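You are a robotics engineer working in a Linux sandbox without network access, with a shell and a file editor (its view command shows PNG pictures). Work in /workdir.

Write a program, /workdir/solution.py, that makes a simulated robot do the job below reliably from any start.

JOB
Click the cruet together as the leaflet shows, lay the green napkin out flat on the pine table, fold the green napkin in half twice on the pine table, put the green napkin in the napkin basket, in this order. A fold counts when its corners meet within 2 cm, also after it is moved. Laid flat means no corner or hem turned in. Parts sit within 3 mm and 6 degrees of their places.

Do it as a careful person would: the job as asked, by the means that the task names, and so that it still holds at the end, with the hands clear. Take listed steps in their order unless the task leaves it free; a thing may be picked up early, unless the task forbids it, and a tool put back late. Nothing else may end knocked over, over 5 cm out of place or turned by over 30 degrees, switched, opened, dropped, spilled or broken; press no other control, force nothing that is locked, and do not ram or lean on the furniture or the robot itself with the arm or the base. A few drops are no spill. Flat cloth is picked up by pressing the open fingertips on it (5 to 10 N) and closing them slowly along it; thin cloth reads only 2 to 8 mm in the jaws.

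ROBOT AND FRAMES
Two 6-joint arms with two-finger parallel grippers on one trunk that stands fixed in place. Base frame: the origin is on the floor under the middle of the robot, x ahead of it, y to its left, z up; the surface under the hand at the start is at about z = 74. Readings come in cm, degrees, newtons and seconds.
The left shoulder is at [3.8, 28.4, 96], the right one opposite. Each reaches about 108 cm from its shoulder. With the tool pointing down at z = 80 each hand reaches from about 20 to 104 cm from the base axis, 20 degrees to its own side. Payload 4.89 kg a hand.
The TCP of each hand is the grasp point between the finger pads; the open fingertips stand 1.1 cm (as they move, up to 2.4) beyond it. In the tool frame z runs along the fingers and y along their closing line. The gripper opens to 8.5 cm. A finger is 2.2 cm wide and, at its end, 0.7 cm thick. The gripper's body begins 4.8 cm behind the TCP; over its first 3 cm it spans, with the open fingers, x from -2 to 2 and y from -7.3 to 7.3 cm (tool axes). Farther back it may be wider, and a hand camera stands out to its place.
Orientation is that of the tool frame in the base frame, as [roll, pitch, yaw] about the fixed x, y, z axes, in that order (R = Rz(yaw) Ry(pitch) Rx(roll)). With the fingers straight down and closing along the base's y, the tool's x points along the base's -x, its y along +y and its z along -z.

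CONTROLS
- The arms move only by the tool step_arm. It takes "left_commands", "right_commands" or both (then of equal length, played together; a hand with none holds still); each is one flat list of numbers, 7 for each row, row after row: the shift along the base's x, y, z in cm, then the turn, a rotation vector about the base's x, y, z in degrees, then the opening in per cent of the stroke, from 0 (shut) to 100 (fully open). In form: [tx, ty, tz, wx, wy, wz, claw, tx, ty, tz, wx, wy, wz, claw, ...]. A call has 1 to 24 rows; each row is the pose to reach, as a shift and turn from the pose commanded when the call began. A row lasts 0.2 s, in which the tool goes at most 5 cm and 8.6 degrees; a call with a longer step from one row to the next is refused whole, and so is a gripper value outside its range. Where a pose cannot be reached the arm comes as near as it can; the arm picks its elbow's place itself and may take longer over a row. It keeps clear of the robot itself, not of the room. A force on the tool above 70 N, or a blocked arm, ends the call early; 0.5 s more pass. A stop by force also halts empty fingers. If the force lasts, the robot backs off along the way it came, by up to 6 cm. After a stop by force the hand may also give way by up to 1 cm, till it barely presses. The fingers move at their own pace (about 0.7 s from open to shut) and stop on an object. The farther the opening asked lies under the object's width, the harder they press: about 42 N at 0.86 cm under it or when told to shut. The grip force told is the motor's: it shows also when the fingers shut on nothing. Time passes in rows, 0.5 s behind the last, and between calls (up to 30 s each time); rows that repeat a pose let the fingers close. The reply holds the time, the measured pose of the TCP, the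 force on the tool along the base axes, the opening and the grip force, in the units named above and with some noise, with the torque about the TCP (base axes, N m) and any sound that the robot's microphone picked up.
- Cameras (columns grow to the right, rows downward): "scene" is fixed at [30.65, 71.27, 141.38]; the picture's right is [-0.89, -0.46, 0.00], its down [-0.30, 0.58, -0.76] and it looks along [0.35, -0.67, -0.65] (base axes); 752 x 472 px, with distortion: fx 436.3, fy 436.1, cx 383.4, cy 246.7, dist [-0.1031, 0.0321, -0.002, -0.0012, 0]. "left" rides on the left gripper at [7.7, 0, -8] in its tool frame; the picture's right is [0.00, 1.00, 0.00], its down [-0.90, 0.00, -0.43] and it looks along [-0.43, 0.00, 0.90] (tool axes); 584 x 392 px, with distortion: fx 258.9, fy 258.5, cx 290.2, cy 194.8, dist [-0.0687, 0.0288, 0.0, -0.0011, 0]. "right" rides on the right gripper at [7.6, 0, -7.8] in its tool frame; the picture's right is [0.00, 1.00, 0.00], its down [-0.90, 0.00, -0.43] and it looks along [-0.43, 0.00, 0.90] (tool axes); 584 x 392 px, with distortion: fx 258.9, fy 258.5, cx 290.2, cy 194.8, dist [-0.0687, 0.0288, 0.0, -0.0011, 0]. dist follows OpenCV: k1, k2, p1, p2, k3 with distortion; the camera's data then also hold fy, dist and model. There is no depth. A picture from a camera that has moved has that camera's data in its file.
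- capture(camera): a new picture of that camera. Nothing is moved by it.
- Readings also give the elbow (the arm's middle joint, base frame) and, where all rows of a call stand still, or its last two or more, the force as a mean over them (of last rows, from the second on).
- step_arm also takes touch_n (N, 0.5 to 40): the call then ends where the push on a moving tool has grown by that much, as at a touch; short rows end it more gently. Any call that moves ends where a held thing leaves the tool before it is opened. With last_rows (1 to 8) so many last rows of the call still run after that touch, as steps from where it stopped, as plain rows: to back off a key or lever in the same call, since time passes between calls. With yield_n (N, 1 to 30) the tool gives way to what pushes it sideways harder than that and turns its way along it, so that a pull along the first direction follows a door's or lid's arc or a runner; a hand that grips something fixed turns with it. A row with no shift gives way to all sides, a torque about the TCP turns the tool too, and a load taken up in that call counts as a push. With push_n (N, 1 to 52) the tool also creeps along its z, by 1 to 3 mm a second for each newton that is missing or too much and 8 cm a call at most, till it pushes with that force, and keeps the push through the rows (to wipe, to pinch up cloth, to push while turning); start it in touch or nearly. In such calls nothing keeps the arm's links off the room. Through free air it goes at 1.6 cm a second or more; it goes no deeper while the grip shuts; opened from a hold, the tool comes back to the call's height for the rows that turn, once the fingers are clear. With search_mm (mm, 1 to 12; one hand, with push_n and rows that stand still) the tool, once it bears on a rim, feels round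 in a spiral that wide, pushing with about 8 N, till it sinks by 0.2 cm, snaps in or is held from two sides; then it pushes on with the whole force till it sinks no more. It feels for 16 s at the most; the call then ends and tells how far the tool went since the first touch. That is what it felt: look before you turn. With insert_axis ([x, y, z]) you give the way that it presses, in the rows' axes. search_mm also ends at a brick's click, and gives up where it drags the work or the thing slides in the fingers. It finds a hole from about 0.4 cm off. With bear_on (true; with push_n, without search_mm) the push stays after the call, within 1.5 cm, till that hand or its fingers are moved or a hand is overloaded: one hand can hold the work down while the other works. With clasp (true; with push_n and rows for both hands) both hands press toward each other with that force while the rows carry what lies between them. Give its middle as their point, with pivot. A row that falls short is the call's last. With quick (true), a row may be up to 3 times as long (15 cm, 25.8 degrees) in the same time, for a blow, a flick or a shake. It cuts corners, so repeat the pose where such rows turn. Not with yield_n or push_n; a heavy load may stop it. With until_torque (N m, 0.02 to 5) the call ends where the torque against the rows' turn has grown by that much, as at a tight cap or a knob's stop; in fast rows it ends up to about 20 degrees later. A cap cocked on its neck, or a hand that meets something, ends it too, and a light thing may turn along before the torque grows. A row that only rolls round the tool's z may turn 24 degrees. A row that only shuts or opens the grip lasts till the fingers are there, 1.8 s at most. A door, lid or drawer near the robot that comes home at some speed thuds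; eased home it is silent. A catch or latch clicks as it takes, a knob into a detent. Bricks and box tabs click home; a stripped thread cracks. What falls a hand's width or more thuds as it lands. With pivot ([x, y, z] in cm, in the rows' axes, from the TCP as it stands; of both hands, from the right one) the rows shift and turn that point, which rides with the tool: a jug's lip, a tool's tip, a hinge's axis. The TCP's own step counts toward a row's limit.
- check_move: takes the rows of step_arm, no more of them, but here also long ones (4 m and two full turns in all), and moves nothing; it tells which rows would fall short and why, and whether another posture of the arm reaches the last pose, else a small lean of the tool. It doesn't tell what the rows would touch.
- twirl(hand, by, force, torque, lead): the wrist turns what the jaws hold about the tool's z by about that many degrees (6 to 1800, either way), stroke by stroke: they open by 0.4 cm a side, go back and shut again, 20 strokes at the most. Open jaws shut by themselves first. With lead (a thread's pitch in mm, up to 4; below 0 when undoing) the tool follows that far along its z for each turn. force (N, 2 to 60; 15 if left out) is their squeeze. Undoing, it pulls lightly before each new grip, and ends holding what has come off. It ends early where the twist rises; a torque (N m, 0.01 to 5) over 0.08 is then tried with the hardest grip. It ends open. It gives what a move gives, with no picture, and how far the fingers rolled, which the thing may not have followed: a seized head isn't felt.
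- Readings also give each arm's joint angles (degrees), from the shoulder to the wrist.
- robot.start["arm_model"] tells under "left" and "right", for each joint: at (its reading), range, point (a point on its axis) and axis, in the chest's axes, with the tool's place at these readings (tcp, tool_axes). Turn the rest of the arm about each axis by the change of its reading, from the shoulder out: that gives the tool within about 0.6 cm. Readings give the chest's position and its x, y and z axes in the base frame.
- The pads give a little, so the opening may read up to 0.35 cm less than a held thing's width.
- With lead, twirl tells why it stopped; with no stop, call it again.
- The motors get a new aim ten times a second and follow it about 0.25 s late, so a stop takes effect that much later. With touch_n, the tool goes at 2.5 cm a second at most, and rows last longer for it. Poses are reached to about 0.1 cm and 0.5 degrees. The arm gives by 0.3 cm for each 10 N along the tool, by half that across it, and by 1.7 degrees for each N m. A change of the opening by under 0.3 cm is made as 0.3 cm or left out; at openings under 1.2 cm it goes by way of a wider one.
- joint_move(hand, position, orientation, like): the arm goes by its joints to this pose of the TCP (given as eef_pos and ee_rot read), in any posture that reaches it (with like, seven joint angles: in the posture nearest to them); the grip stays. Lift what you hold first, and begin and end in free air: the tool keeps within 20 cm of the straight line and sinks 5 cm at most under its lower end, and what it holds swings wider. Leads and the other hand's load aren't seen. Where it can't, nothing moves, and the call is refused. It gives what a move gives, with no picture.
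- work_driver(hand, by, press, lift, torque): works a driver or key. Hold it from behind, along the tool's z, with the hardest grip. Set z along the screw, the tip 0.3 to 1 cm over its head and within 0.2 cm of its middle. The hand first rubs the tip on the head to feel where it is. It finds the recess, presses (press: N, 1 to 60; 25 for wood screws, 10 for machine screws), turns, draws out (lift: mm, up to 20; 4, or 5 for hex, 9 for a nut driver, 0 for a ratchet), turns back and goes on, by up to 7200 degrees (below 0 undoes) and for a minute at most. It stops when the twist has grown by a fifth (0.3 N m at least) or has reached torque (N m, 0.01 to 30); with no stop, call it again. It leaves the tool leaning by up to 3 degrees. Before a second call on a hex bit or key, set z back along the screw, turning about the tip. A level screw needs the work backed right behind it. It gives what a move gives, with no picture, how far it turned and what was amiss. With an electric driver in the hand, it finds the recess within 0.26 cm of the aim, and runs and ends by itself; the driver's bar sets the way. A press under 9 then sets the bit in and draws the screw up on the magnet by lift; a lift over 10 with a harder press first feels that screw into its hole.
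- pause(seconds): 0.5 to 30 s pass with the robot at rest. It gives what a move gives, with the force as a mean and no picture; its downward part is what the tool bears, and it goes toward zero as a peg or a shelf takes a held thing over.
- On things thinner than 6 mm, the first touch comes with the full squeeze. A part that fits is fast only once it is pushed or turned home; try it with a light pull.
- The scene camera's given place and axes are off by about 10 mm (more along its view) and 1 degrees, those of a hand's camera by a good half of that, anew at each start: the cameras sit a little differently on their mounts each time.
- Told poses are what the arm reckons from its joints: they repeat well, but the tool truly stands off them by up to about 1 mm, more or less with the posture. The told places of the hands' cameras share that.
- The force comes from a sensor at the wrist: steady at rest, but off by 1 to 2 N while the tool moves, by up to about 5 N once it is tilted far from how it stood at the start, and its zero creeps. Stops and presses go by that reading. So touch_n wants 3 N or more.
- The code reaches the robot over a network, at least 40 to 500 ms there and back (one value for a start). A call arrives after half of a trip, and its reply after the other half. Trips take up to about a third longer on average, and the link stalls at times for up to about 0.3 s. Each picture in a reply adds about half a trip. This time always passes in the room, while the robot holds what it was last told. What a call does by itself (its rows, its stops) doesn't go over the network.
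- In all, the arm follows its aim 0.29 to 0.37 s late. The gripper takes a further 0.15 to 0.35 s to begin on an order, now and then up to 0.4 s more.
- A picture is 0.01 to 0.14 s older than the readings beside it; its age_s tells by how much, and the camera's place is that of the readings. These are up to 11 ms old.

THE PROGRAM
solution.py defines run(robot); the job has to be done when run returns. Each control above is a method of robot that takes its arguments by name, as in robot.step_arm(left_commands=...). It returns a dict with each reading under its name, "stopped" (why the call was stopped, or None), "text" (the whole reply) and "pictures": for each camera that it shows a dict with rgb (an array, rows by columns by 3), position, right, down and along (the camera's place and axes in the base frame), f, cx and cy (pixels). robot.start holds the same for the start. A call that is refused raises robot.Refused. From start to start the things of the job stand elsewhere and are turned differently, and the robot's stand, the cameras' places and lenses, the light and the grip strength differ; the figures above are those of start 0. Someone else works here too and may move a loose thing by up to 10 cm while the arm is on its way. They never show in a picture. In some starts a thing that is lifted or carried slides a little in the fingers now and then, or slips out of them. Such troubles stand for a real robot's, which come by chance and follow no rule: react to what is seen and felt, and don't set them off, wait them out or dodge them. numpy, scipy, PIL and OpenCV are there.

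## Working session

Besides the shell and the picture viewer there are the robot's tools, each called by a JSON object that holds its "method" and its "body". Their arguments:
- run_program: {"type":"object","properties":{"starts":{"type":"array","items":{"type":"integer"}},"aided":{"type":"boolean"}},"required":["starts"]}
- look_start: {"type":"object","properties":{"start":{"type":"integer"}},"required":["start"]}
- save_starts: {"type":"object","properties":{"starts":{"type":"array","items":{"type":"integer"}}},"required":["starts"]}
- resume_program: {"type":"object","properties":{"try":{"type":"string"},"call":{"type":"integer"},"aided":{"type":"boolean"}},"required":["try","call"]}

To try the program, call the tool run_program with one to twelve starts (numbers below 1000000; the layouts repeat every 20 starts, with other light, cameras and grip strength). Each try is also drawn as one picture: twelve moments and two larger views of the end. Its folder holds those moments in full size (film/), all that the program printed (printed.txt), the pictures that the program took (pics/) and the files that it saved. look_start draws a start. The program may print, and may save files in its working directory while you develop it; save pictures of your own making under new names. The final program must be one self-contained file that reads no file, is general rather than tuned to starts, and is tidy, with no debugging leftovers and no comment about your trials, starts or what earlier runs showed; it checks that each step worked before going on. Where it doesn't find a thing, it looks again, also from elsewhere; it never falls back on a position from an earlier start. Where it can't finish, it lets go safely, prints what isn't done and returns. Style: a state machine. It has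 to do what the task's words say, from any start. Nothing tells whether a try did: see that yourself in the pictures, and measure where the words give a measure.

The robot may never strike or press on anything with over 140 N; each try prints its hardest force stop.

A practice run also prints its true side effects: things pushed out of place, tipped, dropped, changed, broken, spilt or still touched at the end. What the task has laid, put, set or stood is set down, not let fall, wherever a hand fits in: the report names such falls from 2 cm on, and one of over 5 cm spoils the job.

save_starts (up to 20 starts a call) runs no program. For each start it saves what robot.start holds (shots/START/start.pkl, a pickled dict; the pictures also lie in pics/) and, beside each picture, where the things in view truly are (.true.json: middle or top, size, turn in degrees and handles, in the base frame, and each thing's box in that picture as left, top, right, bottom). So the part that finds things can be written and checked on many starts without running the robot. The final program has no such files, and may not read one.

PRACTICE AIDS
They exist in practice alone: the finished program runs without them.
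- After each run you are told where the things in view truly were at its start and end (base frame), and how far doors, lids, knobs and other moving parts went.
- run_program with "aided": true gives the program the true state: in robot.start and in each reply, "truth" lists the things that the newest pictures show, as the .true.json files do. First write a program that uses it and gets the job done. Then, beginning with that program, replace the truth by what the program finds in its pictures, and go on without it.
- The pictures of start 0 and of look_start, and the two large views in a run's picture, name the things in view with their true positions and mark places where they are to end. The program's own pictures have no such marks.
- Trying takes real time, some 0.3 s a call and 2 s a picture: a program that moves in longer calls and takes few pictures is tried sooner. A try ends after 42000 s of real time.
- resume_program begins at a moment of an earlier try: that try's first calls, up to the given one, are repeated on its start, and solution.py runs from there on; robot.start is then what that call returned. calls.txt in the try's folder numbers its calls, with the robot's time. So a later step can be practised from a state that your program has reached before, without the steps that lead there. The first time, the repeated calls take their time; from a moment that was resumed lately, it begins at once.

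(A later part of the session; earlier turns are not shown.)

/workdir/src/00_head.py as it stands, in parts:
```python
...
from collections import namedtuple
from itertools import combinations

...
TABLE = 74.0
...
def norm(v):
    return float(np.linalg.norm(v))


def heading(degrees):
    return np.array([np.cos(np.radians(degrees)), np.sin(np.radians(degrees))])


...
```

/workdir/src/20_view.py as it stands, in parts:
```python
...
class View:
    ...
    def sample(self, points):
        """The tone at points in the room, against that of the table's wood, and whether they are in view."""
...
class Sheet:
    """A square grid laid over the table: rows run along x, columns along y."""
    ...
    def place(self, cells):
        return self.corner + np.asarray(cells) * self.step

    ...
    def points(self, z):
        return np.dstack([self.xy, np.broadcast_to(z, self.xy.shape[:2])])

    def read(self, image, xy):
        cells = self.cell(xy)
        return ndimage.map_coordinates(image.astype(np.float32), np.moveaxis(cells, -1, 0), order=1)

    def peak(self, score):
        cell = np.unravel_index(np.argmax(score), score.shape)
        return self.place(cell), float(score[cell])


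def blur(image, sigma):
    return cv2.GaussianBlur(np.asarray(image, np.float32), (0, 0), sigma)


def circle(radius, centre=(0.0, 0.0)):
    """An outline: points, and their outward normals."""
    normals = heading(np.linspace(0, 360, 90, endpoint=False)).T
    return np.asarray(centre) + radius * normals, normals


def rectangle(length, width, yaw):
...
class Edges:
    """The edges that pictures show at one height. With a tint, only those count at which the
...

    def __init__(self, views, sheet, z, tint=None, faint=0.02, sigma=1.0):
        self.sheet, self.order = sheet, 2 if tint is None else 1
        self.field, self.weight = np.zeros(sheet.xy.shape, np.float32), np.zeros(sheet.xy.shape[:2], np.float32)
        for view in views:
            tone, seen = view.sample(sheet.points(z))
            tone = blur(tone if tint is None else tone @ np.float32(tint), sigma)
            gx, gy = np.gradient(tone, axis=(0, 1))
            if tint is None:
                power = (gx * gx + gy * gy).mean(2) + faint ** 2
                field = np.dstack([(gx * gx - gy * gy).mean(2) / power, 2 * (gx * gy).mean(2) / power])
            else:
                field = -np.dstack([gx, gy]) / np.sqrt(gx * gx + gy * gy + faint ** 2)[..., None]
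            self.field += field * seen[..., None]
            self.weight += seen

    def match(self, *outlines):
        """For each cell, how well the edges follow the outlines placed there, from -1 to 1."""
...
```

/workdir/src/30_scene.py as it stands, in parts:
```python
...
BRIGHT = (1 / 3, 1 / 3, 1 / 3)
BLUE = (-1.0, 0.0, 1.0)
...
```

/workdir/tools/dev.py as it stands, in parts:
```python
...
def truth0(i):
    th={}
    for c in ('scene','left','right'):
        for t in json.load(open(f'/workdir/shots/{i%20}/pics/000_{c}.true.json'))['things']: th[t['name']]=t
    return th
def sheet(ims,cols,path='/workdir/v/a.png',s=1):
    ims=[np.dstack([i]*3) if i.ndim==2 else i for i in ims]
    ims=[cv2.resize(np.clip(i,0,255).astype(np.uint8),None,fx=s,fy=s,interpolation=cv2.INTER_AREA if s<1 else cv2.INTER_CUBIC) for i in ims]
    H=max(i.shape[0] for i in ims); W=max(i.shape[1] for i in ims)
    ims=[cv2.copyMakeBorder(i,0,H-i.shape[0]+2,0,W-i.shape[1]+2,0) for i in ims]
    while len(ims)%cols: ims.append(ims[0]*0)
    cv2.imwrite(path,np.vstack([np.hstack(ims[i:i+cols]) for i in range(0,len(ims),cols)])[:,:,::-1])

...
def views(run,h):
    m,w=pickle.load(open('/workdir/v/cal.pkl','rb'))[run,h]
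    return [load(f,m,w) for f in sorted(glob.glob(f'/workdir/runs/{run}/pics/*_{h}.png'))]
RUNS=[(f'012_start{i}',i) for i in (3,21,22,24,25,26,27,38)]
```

View /workdir/v/a.png

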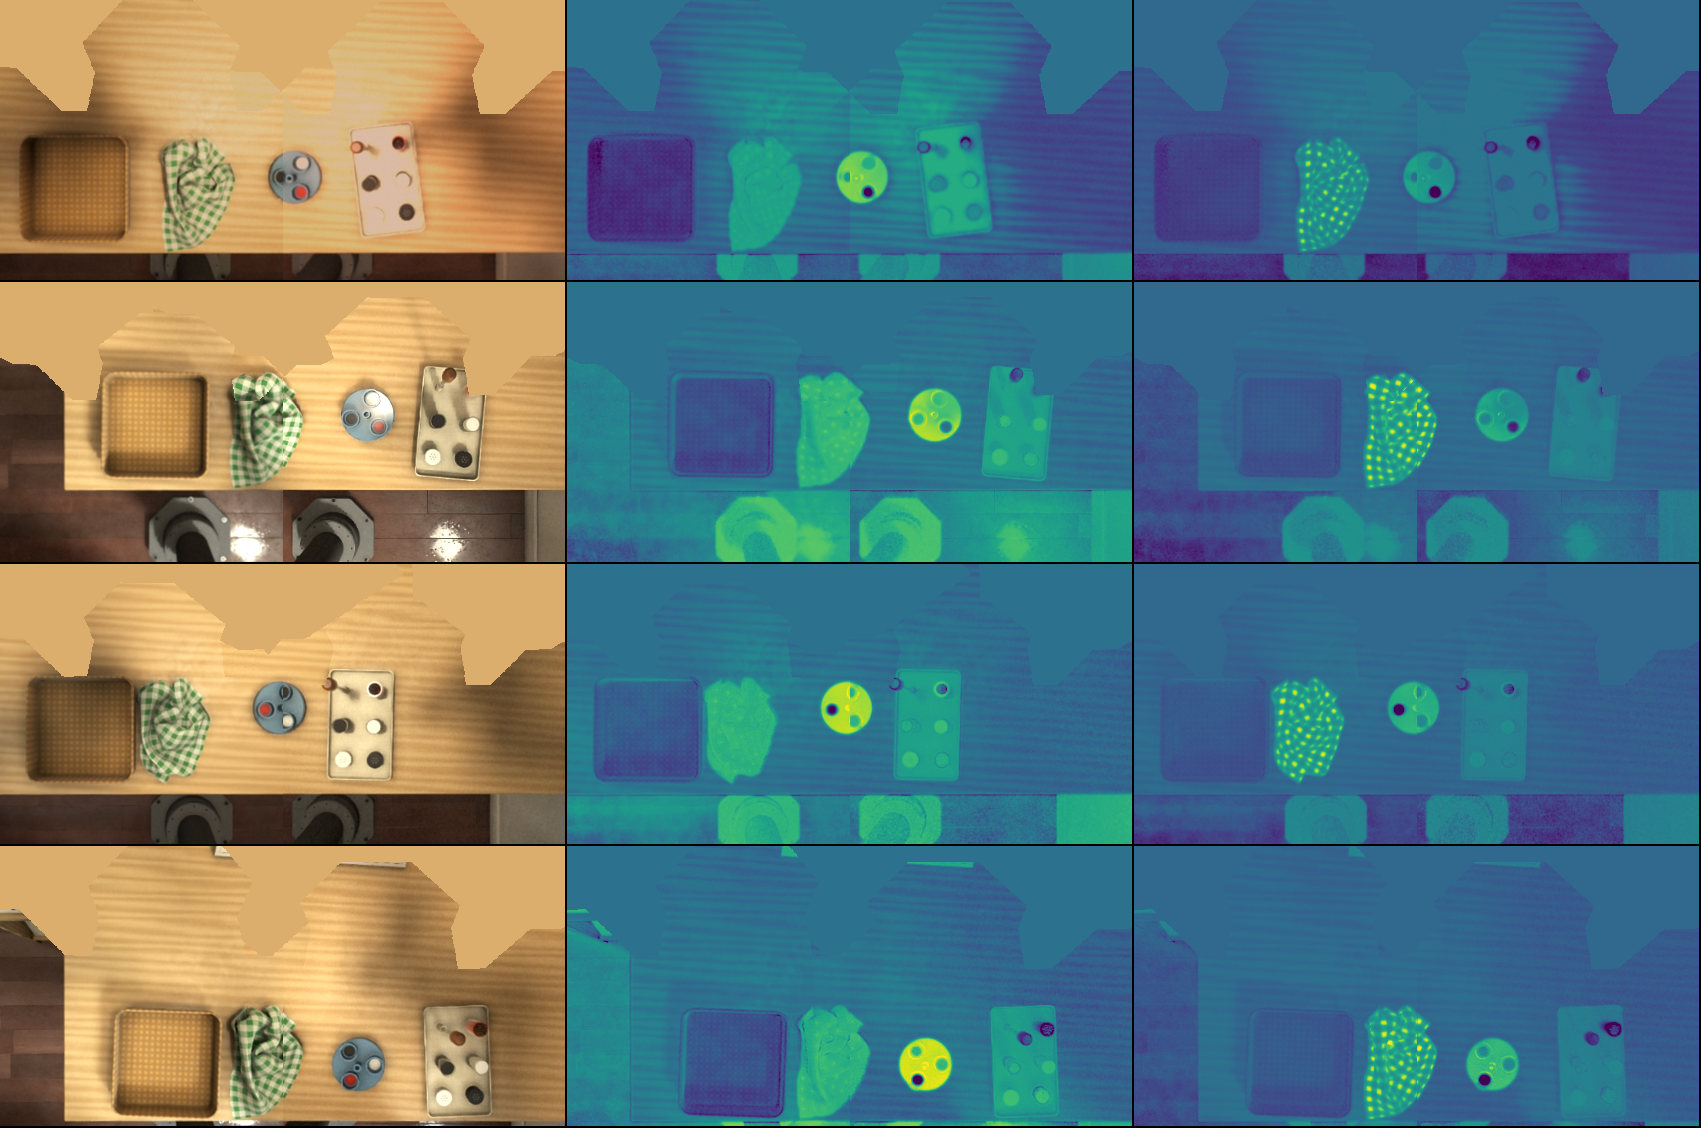

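```bash
cd /workdir && python3 - <<'EOF'
s=open('src/20_view.py').read()
s=s.replace("tint=None, faint=0.02, sigma=1.0):","tint=None, faint=0.2):").replace("np.float32(tint), sigma)","np.float32(tint), max(0.8, 0.05 / sheet.step))").replace("np.gradient(tone, axis=(0, 1))","np.gradient(tone, sheet.step, axis=(0, 1))")
open('src/20_view.py','w').write(s)
EOF
cat > tools/t7.py <<'EOF'
exec(open('/workdir/tools/dev.py').read())
names=['cruet salt pot','cruet pepper pot','white cruet top','black cruet top','pick holder','cruet handle']
VV={run:views(run,'right') for run,i in RUNS}
for k,n in enumerate(names):
    H={0:5,1:5,2:1.4,3:1.4,4:5.5,5:12}[k]
    dz=np.arange(-1.4,.41,.2) if k==5 else np.arange(-.5,.31,.1); rs=np.arange(.6,1.25,.05) if k==5 else np.arange(1.1,1.91,.05)
    S=np.zeros((len(dz),len(rs))); prof=[]
    for run,i in RUNS:
        V=VV[run]; c=truth0(i)[n]['centre']; sh=Sheet(c,2.3,.04); vs=V[10:13]+[V[13+k]]
        for a,z in enumerate(dz):
            E=Edges(vs,sh,74.4+H+z,faint=1.0)
            for b,r in enumerate(rs):
                m=E.match(circle(r)); h=len(m)//2; S[a,b]+=m[h-3:h+4,h-3:h+4].max()/len(RUNS)
        P=[np.mean([v.sample(np.column_stack([circle(r,c[:2])[0],np.full(90,74.4+H)]))[0].mean(0) for v in vs],0) for r in (.6,1.0,1.38)]
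        prof.append([[p.mean(),p[2]-p[0],p[0]-p[1]] for p in P])
    a,b=np.unravel_index(S.argmax(),S.shape); print(n,'dz',dz[a].round(2),'r',rs[b].round(2),S[a,b].round(2),'by r',S[a])
    prof=np.array(prof); print('   L,B-R,R-G at r=.6/1/1.38 min',prof.min(0).ravel(),'max',prof.max(0).ravel())
EOF
time python3 tools/t7.py
```

```text
cruet salt pot dz -0.5 r 1.3 0.54 by r [0.23 0.29 0.36 0.48 0.54 0.53 0.46 0.39 0.35 0.31 0.26 0.2  0.16 0.12 0.09 0.07 0.06]
   L,B-R,R-G at r=.6/1/1.38 min [ 0.08  0.35 -0.18  0.05  0.3  -0.17 -0.06  0.22 -0.14] max [ 0.51  0.53 -0.05  0.45  0.47 -0.04  0.16  0.36 -0.01]
cruet pepper pot dz -0.5 r 1.3 0.69 by r [0.37 0.47 0.6  0.68 0.69 0.64 0.55 0.48 0.42 0.35 0.28 0.22 0.18 0.14 0.11 0.08 0.06]
   L,B-R,R-G at r=.6/1/1.38 min [-1.1   0.16 -0.15 -0.91  0.15 -0.14 -0.48  0.17 -0.13] max [-0.85  0.44  0.06 -0.62  0.39  0.04 -0.28  0.31  0.01]
white cruet top dz -0.2 r 1.75 0.54 by r [0.   0.   0.   0.01 0.02 0.06 0.1  0.16 0.21 0.27 0.34 0.44 0.53 0.54 0.46 0.34 0.28]
   L,B-R,R-G at r=.6/1/1.38 min [ 0.1   0.35 -0.18  0.13  0.36 -0.19  0.12  0.36 -0.19] max [ 0.48  0.53 -0.05  0.57  0.55 -0.06  0.57  0.54 -0.06]
black cruet top dz -0.2 r 1.75 0.74 by r [0.03 0.02 0.03 0.05 0.1  0.16 0.23 0.3  0.37 0.47 0.59 0.68 0.74 0.74 0.69 0.55 0.43]
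   L,B-R,R-G at r=.6/1/1.38 min [-0.66  0.23 -0.14 -0.86  0.22 -0.14 -0.88  0.2  -0.13] max [-0.48  0.41  0.02 -0.66  0.4   0.02 -0.68  0.39  0.03]
pick holder dz -0.5 r 1.35 0.53 by r [0.4  0.43 0.45 0.49 0.52 0.53 0.51 0.48 0.43 0.37 0.32 0.28 0.24 0.21 0.18 0.15 0.12]
   L,B-R,R-G at r=.6/1/1.38 min [-1.43 -0.54  0.07 -0.88 -0.39  0.12 -0.56 -0.24  0.1 ] max [-0.82 -0.2   0.37 -0.46 -0.13  0.34 -0.27 -0.06  0.26]
cruet handle dz -0.4 r 1.1 0.62 by r [0.16 0.21 0.24 0.26 0.32 0.35 0.36 0.39 0.5  0.6  0.62 0.56 0.44]
   L,B-R,R-G at r=.6/1/1.38 min [-0.57 -0.27  0.14 -0.53 -0.22  0.1  -0.36 -0.09  0.04] max [-0.35 -0.13  0.28 -0.2  -0.12  0.21 -0.05 -0.02  0.12]
real	0m42.748s
user	0m41.858s
sys	0m0.933s
```

```bash
cd /workdir && sed -i 's/for k,n in enumerate(names):/for k,n in [(0,names[0]),(1,names[1]),(4,names[4])]:/; s/np.arange(-.5,.31,.1)/np.arange(-1.7,-.29,.1)/; s/np.arange(1.1,1.91,.05)/np.arange(1.1,1.61,.05)/; s/,S\[a\])/,S[a],"by z",S.max(1))/' tools/t7.py && cat >> tools/t7.py <<'EOF'
ims=[]
for run in ('012_start21','012_start27'):
  for k in (0,1,4,5):
    ims.append(VV[run][13+k].rgb[140:250,237:347])
sheet(ims,4,s=3.4)
EOF
python3 tools/t7.py
```

```text
cruet salt pot dz -0.6 r 1.35 0.56 by r [0.23 0.28 0.35 0.46 0.55 0.56 0.49 0.4  0.35 0.3  0.26] by z [0.26 0.27 0.28 0.29 0.3  0.33 0.36 0.41 0.47 0.52 0.56 0.56 0.54 0.51 0.46]
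   L,B-R,R-G at r=.6/1/1.38 min [ 0.08  0.35 -0.18  0.05  0.3  -0.17 -0.06  0.22 -0.14] max [ 0.51  0.53 -0.05  0.45  0.47 -0.04  0.16  0.36 -0.01]
cruet pepper pot dz -0.7 r 1.3 0.72 by r [0.36 0.45 0.58 0.69 0.72 0.69 0.63 0.56 0.48 0.39 0.31] by z [0.39 0.42 0.45 0.5  0.54 0.58 0.62 0.65 0.67 0.7  0.72 0.72 0.69 0.65 0.58]
   L,B-R,R-G at r=.6/1/1.38 min [-1.1   0.16 -0.15 -0.91  0.15 -0.14 -0.48  0.17 -0.13] max [-0.85  0.44  0.06 -0.62  0.39  0.04 -0.28  0.31  0.01]
pick holder dz -1.0 r 1.35 0.73 by r [0.41 0.48 0.59 0.68 0.71 0.73 0.73 0.7  0.64 0.52 0.37] by z [0.47 0.52 0.57 0.62 0.66 0.69 0.72 0.73 0.73 0.7  0.66 0.6  0.53 0.45 0.39]
   L,B-R,R-G at r=.6/1/1.38 min [-1.43 -0.54  0.07 -0.88 -0.39  0.12 -0.56 -0.24  0.1 ] max [-0.82 -0.2   0.37 -0.46 -0.13  0.34 -0.27 -0.06  0.26]
```

View /workdir/v/a.png

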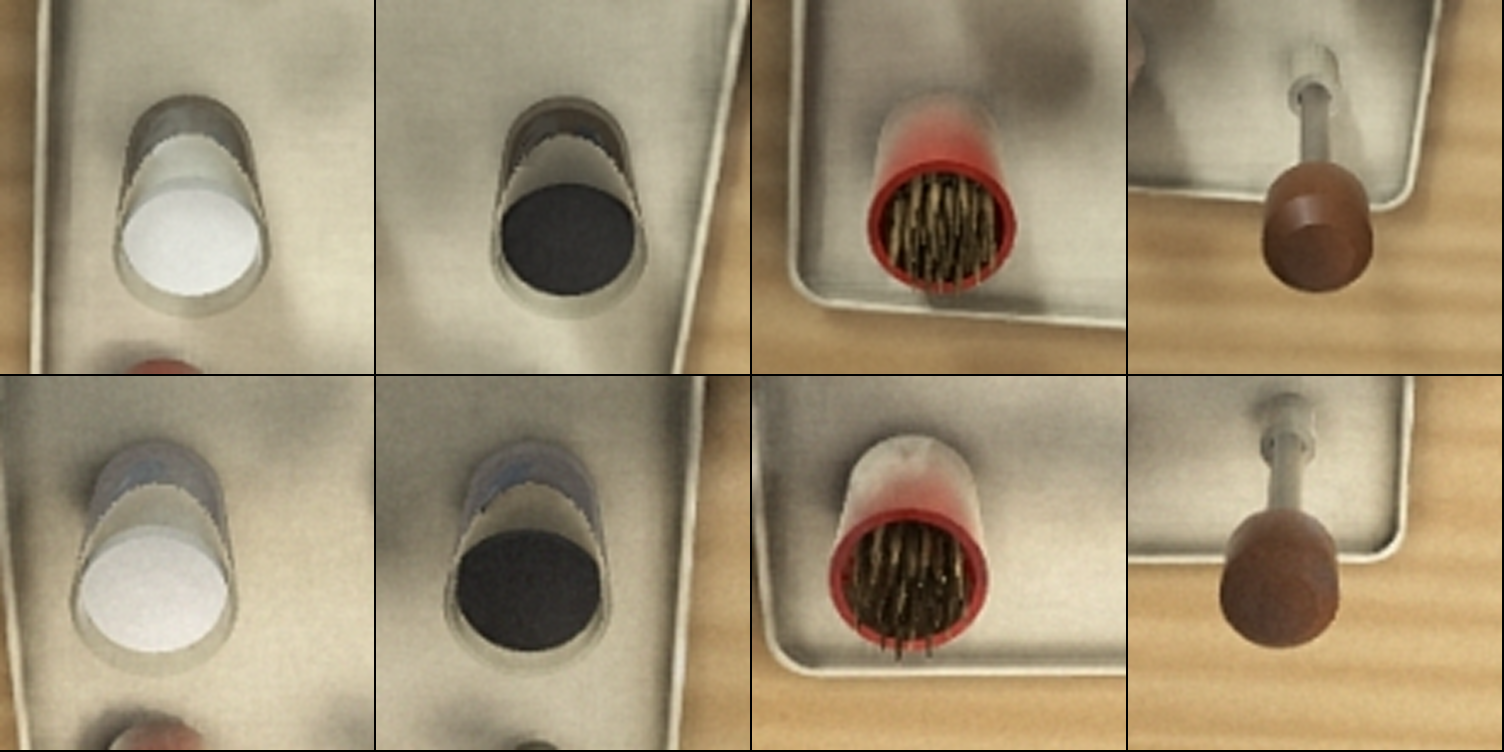

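```bash
cd /workdir && cat >> src/30_scene.py <<'EOF'


def find_table_edge(views):
    """The x of the table's front edge."""
    sheet = Sheet((45.0, -10.0), 35.0, 0.25)
    edges = Edges(views, sheet, TABLE, BRIGHT, faint=1.0)
    strength = -edges.field[..., 0].sum(1) / (edges.weight.sum(1) + 40)
    row = int(np.argmax(strength))
    return float(sheet.place([row, 0])[0]) if strength[row] > 0.4 else None


Box = namedtuple('Box', 'centre yaw length width top')
BASKET = Box(None, None, 21.5, 21.5, TABLE + 4.0)
TRAY = Box(None, None, 23.6, 13.6, TABLE + 1.2)


def find_box(views, box, near, within):
    """A rectangular rim of known size, or None."""
    def best(centre, half, step, yaws):
        sheet = Sheet(centre, half + norm([box.length, box.width]) / 2, step)
        edges = Edges(views, sheet, box.top, faint=0.12)
        tone = mean_tone(views, sheet.points(box.top))
        hue = tone[..., 2] - tone[..., 0]
        size = int(0.8 * box.width / step)
        fits = (np.clip(-cv2.blur(hue, (size, size)), -0.3, 0.15) if box is BASKET
                else np.clip(cv2.blur(hue - np.maximum(hue - 0.5, 0) * 3, (size, size)), -0.3, 0.15))
        fits = np.where(np.abs(sheet.xy - centre).max(-1) <= half, 1.5 * fits, -1)
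        return max((sheet.peak(fits + edges.match(rectangle(box.length, box.width, yaw))) + (yaw,) for yaw in yaws),
                   key=lambda found: found[1])

    centre, _, yaw = best(np.asarray(near), within, 0.4, np.arange(-45, 45, 3) if box is BASKET else np.arange(-90, 90, 3))
    centre, score, yaw = best(centre, 1.0, 0.15, yaw + np.arange(-3, 3.1, 1))
    log('box', box.width, centre, yaw, score)  # DEV
    return box._replace(centre=centre, yaw=float(yaw)) if score > 0.45 else None


def mean_tone(views, points):
    tones, seen = zip(*(view.sample(points) for view in views))
    seen = np.array(seen, np.float32)[..., None]
    return (np.array(tones) * seen).sum(0) / np.maximum(seen.sum(0), 1e-3)


def colour(tone):
    """Lightness, blueness and redness."""
    return np.stack([tone.mean(-1), tone[..., 2] - tone[..., 0], tone[..., 0] - tone[..., 1]], -1)


# ---------------------------------------------------------------- seeing the cruet

# face: radius and height of the circle that a part shows from above; hues: the range of its colour;
# hold: how high over its foot the fingertips take it; rest and rim: the heights of its seat.
Part = namedtuple('Part', 'name width height face hues hold socket rest rim snaps')
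WHITE = ((-0.25, 0.2, -0.4), (1.2, 0.8, 0.03))
BLACK = ((-3.0, -0.05, -0.4), (-0.4, 0.9, 0.12))
PICKS = ((-2.0, -1.0, 0.05), (-0.35, -0.05, 0.8))
BROWN = ((-1.0, -0.6, 0.08), (-0.1, 0.0, 0.45))
PLATE, RING, TUBE = TABLE + 1.2, TABLE + 2.3, TABLE + 3.0
SALT = Part('salt pot', 3.0, 5.0, (1.32, 4.35), WHITE, 2.6, 'white', PLATE, RING, False)
PEPPER = Part('pepper pot', 3.0, 5.0, (1.32, 4.35), BLACK, 2.6, 'black', PLATE, RING, False)
WHITE_TOP = Part('white top', 3.5, 1.4, (1.73, 1.25), WHITE, 0.3, 'white', PLATE + 4.1, PLATE + 5, True)
BLACK_TOP = Part('black top', 3.5, 1.4, (1.73, 1.25), BLACK, 0.3, 'black', PLATE + 4.1, PLATE + 5, True)
HOLDER = Part('pick holder', 3.0, 5.5, (1.37, 4.5), PICKS, 2.4, 'red', PLATE, RING, False)
HANDLE = Part('handle', 2.2, 12.0, (1.08, 11.5), BROWN, 9.6, 'centre', PLATE, TUBE, True)
PARTS = (SALT, PEPPER, WHITE_TOP, BLACK_TOP, HOLDER, HANDLE)
STAND_RADIUS, SOCKET_CIRCLE = 5.8, 3.6


def find_part(views, part, foot, near, within):
    """Where an upright part stands with its foot at that height, and how well it matches there."""
    radius, height = part.face
    step = 0.04 if within < 2 else 0.12
    sheet = Sheet(near, within + radius + 0.5, step)
    score = Edges(views, sheet, foot + height, faint=0.7 if within < 2 else 0.25).match(circle(radius))
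    low, high = np.array(part.hues)
    misfits = []
    for view in views:
        tone, seen = view.sample(sheet.points(foot + height))
        hues = blur(colour(tone), 0.4 * radius / step)
        misfits.append(np.where(seen, (np.maximum(low - hues, 0) + np.maximum(hues - high, 0)).sum(-1), np.nan))
    misfits = np.sort(np.array(misfits), axis=0)
    counted = np.isfinite(misfits).sum(0)
    misfit = np.take_along_axis(misfits, (np.maximum(counted, 1)[None] - 1) // 2, 0)[0]
    score = score - 2 * np.nan_to_num(misfit, nan=1.0)
    return sheet.peak(np.where(np.linalg.norm(sheet.xy - near, axis=-1) <= within, score, -9))


def find_disc(views, near, within):
    """The stand's blue disc, or None."""
    sheet = Sheet(near, within + STAND_RADIUS + 1, 0.2)
    score = Edges(views, sheet, PLATE - 0.2, BLUE, faint=0.4).match(circle(STAND_RADIUS))
    centre, score = sheet.peak(score)
    log('disc', centre, score)  # DEV
    return centre if score > 0.4 else None


def find_sockets(views, centre, filled):
    """The middle of the stand and its sockets by colour. filled: the part that each one shows on top."""
    sheet = Sheet(centre, STAND_RADIUS + 1.5, 0.04)
    disc = Edges(views, sheet, PLATE - 0.2, BLUE, faint=1.5).match(circle(STAND_RADIUS))
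    tube = -Edges(views, sheet, TUBE - 0.1, BRIGHT, faint=1.5).match(circle(0.48))
    walls = Edges(views, sheet, RING - 0.1, BRIGHT, faint=1.5)
    ring = walls.match(circle(1.9)) - walls.match(circle(1.57))
    centres = Sheet(centre, 0.5, 0.04).xy.reshape(-1, 1, 2)
    angles = np.arange(0, 120, 0.5)
    score = sheet.read(2 * disc + tube, centres) + sum(
        sheet.read(ring, centres + SOCKET_CIRCLE * heading(angles + turn).T) for turn in (0, 120, 240))
    i, j = np.unravel_index(np.argmax(score), score.shape)
    centre = centres[i, 0]
    places = [centre + SOCKET_CIRCLE * heading(angles[j] + turn) for turn in (0, 120, 240)]

    def likeness(name, place):
        part = filled.get(name)
        radius, z = (0.8 * part.face[0], part.rest + part.face[1]) if part else (0.7, PLATE)
        samples = [view.sample(np.column_stack([circle(radius, place)[0], np.full(90, z)])) for view in views]
        hues = [colour(tone[seen]) for tone, seen in samples if seen.any()]
        if not hues:
            return 0.0
        light, _, red = np.percentile(np.vstack(hues), [[25], [50], [75]], axis=0)[:, 0].diagonal()
        return {'red': 3 * red, 'white': light - red, 'black': -light - red}[name]

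    names = ('red', 'white', 'black')
    table = [[likeness(name, place) for place in places] for name in names]
    order = max(permutations(range(3)), key=lambda order: sum(row[k] for row, k in zip(table, order)))
    log('sockets', centre, angles[j], score[i, j], order, np.array(table))  # DEV
    return {'centre': centre, **{name: places[k] for name, k in zip(names, order)}}
EOF
sed -i 's/import combinations/import combinations, permutations/' src/00_head.py
cat > tools/t8.py <<'EOF'
exec(open('/workdir/tools/dev.py').read())
import time
names=['cruet salt pot','cruet pepper pot','white cruet top','black cruet top','pick holder','cruet handle']
last=[]
def log(*a): last[:]=a
for run,i in RUNS:
    T=truth0(i); V=views(run,'right'); L=views(run,'left'); S=[L[1],V[1]]; t0=time.time()
    xe=find_table_edge(S); o=f"{i} edge {xe-(T['pine table']['top'][0]-40):.2f}"
    for b,n in ((BASKET,'napkin basket'),(TRAY,'cruet tray')):
        f=find_box(S,b,[xe+25,-10],55); o+=f" {n[-4:]} {last[2]-T[n]['centre'][:2]} {last[3]-T[n]['yaw']-90:.0f} s{last[4]:.2f}"
    c=find_disc(S,[xe+25,-10],55); s=np.array(T['cruet stand']['centre'][:2]); o+=f" disc {c-s} {last[2]:.2f}"
    print(o,f'{time.time()-t0:.1f}s'); t0=time.time(); o='   '
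    for vs in (V[8:10],V[8:9]):
        k=find_sockets(vs,find_disc(vs,c,10),{}); o+=f" st {k['centre']-s} red {k['red']-s-3.6*heading(T['cruet stand']['yaw']+90)} w {norm(k['white']-s-3.6*heading(T['cruet stand']['yaw']+210)):.2f} s{last[3]:.2f}"
    print(o,f'{time.time()-t0:.1f}s'); t0=time.time(); o='   ';o2='   '
    for k,(p,n) in enumerate(zip(PARTS,names)):
        c=np.array(T[n]['centre'][:2]); xy,sc=find_part(V[10:13],p,74.4,T['cruet tray']['centre'][:2],22); o+=f" {norm(xy-c):.2f} s{sc:.2f}|"
        xy,sc=find_part([V[13+k]],p,74.4,c,1.0); o2+=f" {xy-c} s{sc:.2f}|"
    print(o,f'{time.time()-t0:.1f}s'); print(o2)
EOF
python3 tools/t8.py
```

```text
3 edge -1.00 sket [0.15 0.2 ] 0 s0.88 tray [-0.55 -0.1 ] 0 s0.93 disc [-0.1 -0. ] 0.82 5.1s
    st [-0.02  0.04] red [-0.01  0.01] w 0.07 s4.68 st [-0.02  0.04] red [-0.01  0.01] w 0.07 s4.28 0.5s
    0.06 s0.70| 0.09 s0.74| 19.69 s0.78| 0.10 s0.79| 0.00 s0.89| 0.04 s0.74| 1.7s
    [0.04 0.04] s0.43| [-0.04 -0.04] s0.81| [0. 0.] s0.40| [ 0.08 -0.04] s0.72| [-0.12 -0.08] s0.81| [-0.04  0.  ] s0.77|
21 edge -1.00 sket [0.1 0. ] 0 s0.93 tray [1. 0.] 0 s1.01 disc [-0.1 -0.1] 0.81 5.0s
    st [-0.02 -0.1 ] red [-0.04 -0.08] w 0.13 s5.55 st [-0.02 -0.1 ] red [-0.04 -0.08] w 0.13 s5.40 0.5s
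    0.19 s0.85| 0.07 s0.81| 0.18 s0.81| 0.06 s0.87| 0.08 s0.86| 0.16 s0.73| 1.3s
    [ 0.   -0.12] s0.58| [ 0.   -0.04] s0.83| [-0.08 -0.04] s0.74| [-0.08 -0.04] s0.80| [ 0.08 -0.08] s0.67| [ 0.04 -0.12] s0.68|
22 edge -1.00 sket [-0.85  0.05] 0 s0.94 tray [0.15 0.8 ] 0 s1.01 disc [-0.1 -0.1] 0.81 5.0s
    st [-0.1  -0.02] red [-0.1  -0.02] w 0.10 s5.24 st [-0.1  -0.02] red [-0.1  -0.02] w 0.10 s5.30 0.6s
    0.08 s0.82| 0.04 s0.82| 0.07 s0.78| 0.17 s0.84| 0.10 s0.86| 13.97 s0.75| 1.6s
    [0.   0.04] s0.53| [-0.04  0.04] s0.82| [-0.08  0.  ] s0.66| [-0.16  0.04] s0.76| [-0.12 -0.04] s0.76| [-0.08  0.  ] s0.69|
24 edge -0.75 sket [0.2 0.3] -1 s0.92 tray [0.3 0.2] 0 s1.07 disc [0.05 0.3 ] 0.82 5.3s
    st [0.09 0.1 ] red [0.09 0.1 ] w 0.13 s6.06 st [0.05 0.1 ] red [0.05 0.1 ] w 0.11 s6.13 0.5s
    0.24 s0.84| 0.11 s0.81| 0.07 s0.88| 0.21 s0.82| 0.18 s0.80| 0.19 s0.59| 1.5s
    [0.2 0. ] s0.62| [0.16 0.04] s0.79| [0.08 0.  ] s0.76| [ 0.08 -0.04] s0.77| [ 0.12 -0.12] s0.63| [-0.04 -0.32] s0.65|
25 edge -1.00 sket [0.15 0.1 ] 0 s0.95 tray [0.05 0.25] 1 s0.93 disc [ 0.  -0.1] 0.86 4.8s
    st [-0.12 -0.02] red [-0.12 -0.05] w 0.09 s5.31 st [-0.12 -0.02] red [-0.12 -0.05] w 0.09 s5.13 0.5s
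    0.09 s0.87| 0.12 s0.79| 0.14 s0.83| 0.11 s0.83| 0.17 s0.89| 0.19 s0.74| 1.7s
    [-0.08 -0.04] s0.68| [0.   0.04] s0.80| [-0.08 -0.04] s0.72| [-0.2  0. ] s0.73| [-0.2  -0.12] s0.79| [-0.12 -0.04] s0.67|
26 edge -1.00 sket [0.55 0.1 ] -1 s0.82 tray [-25.95   3.95] 3 s0.77 disc [ 0.  -0.1] 0.83 5.1s
    st [-0.04 -0.02] red [-0.04 -0.02] w 0.04 s5.25 st [-0.04 -0.02] red [-0.04 -0.02] w 0.04 s5.23 0.5s
    0.10 s0.83| 0.18 s0.76| 18.75 s0.79| 0.03 s0.85| 0.06 s0.90| 0.03 s0.75| 1.5s
    [ 0.08 -0.04] s0.62| [ 0.04 -0.04] s0.82| [0. 0.] s0.60| [-0.08 -0.04] s0.75| [-0.12 -0.04] s0.78| [ 0.   -0.04] s0.71|
27 edge -1.00 sket [-0.15 -0.35] 0 s0.88 tray [-22.95  26.25] -89 s0.83 disc [-0.2 -0. ] 0.81 5.3s
    st [-0.12 -0.  ] red [-0.11 -0.03] w 0.10 s5.61 st [-0.16 -0.  ] red [-0.15 -0.03] w 0.14 s5.46 0.5s
    0.08 s0.86| 0.04 s0.79| 0.07 s0.86| 0.07 s0.83| 0.07 s0.88| 0.07 s0.71| 1.6s
    [-0.04 -0.04] s0.61| [0. 0.] s0.82| [-0.04  0.  ] s0.74| [-0.08  0.  ] s0.74| [-0.2  -0.08] s0.74| [-0.12  0.  ] s0.67|
38 edge -1.00 sket [ 0.25 -0.1 ] -3 s0.86 tray [-0.45  0.  ] -1 s0.97 disc [-0.1  0.1] 0.83 4.5s
    st [ 0.06 -0.02] red [ 0.09 -0.02] w 0.04 s5.17 st [0.06 0.02] red [0.09 0.02] w 0.06 s4.90 0.5s
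    0.13 s0.84| 0.04 s0.80| 0.13 s0.78| 0.09 s0.84| 0.04 s0.89| 0.11 s0.75| 1.4s
    [ 0.12 -0.04] s0.55| [ 0.04 -0.08] s0.84| [-0.04 -0.08] s0.61| [ 0.12 -0.08] s0.75| [-0.12 -0.12] s0.80| [ 0.04 -0.04] s0.68|
```

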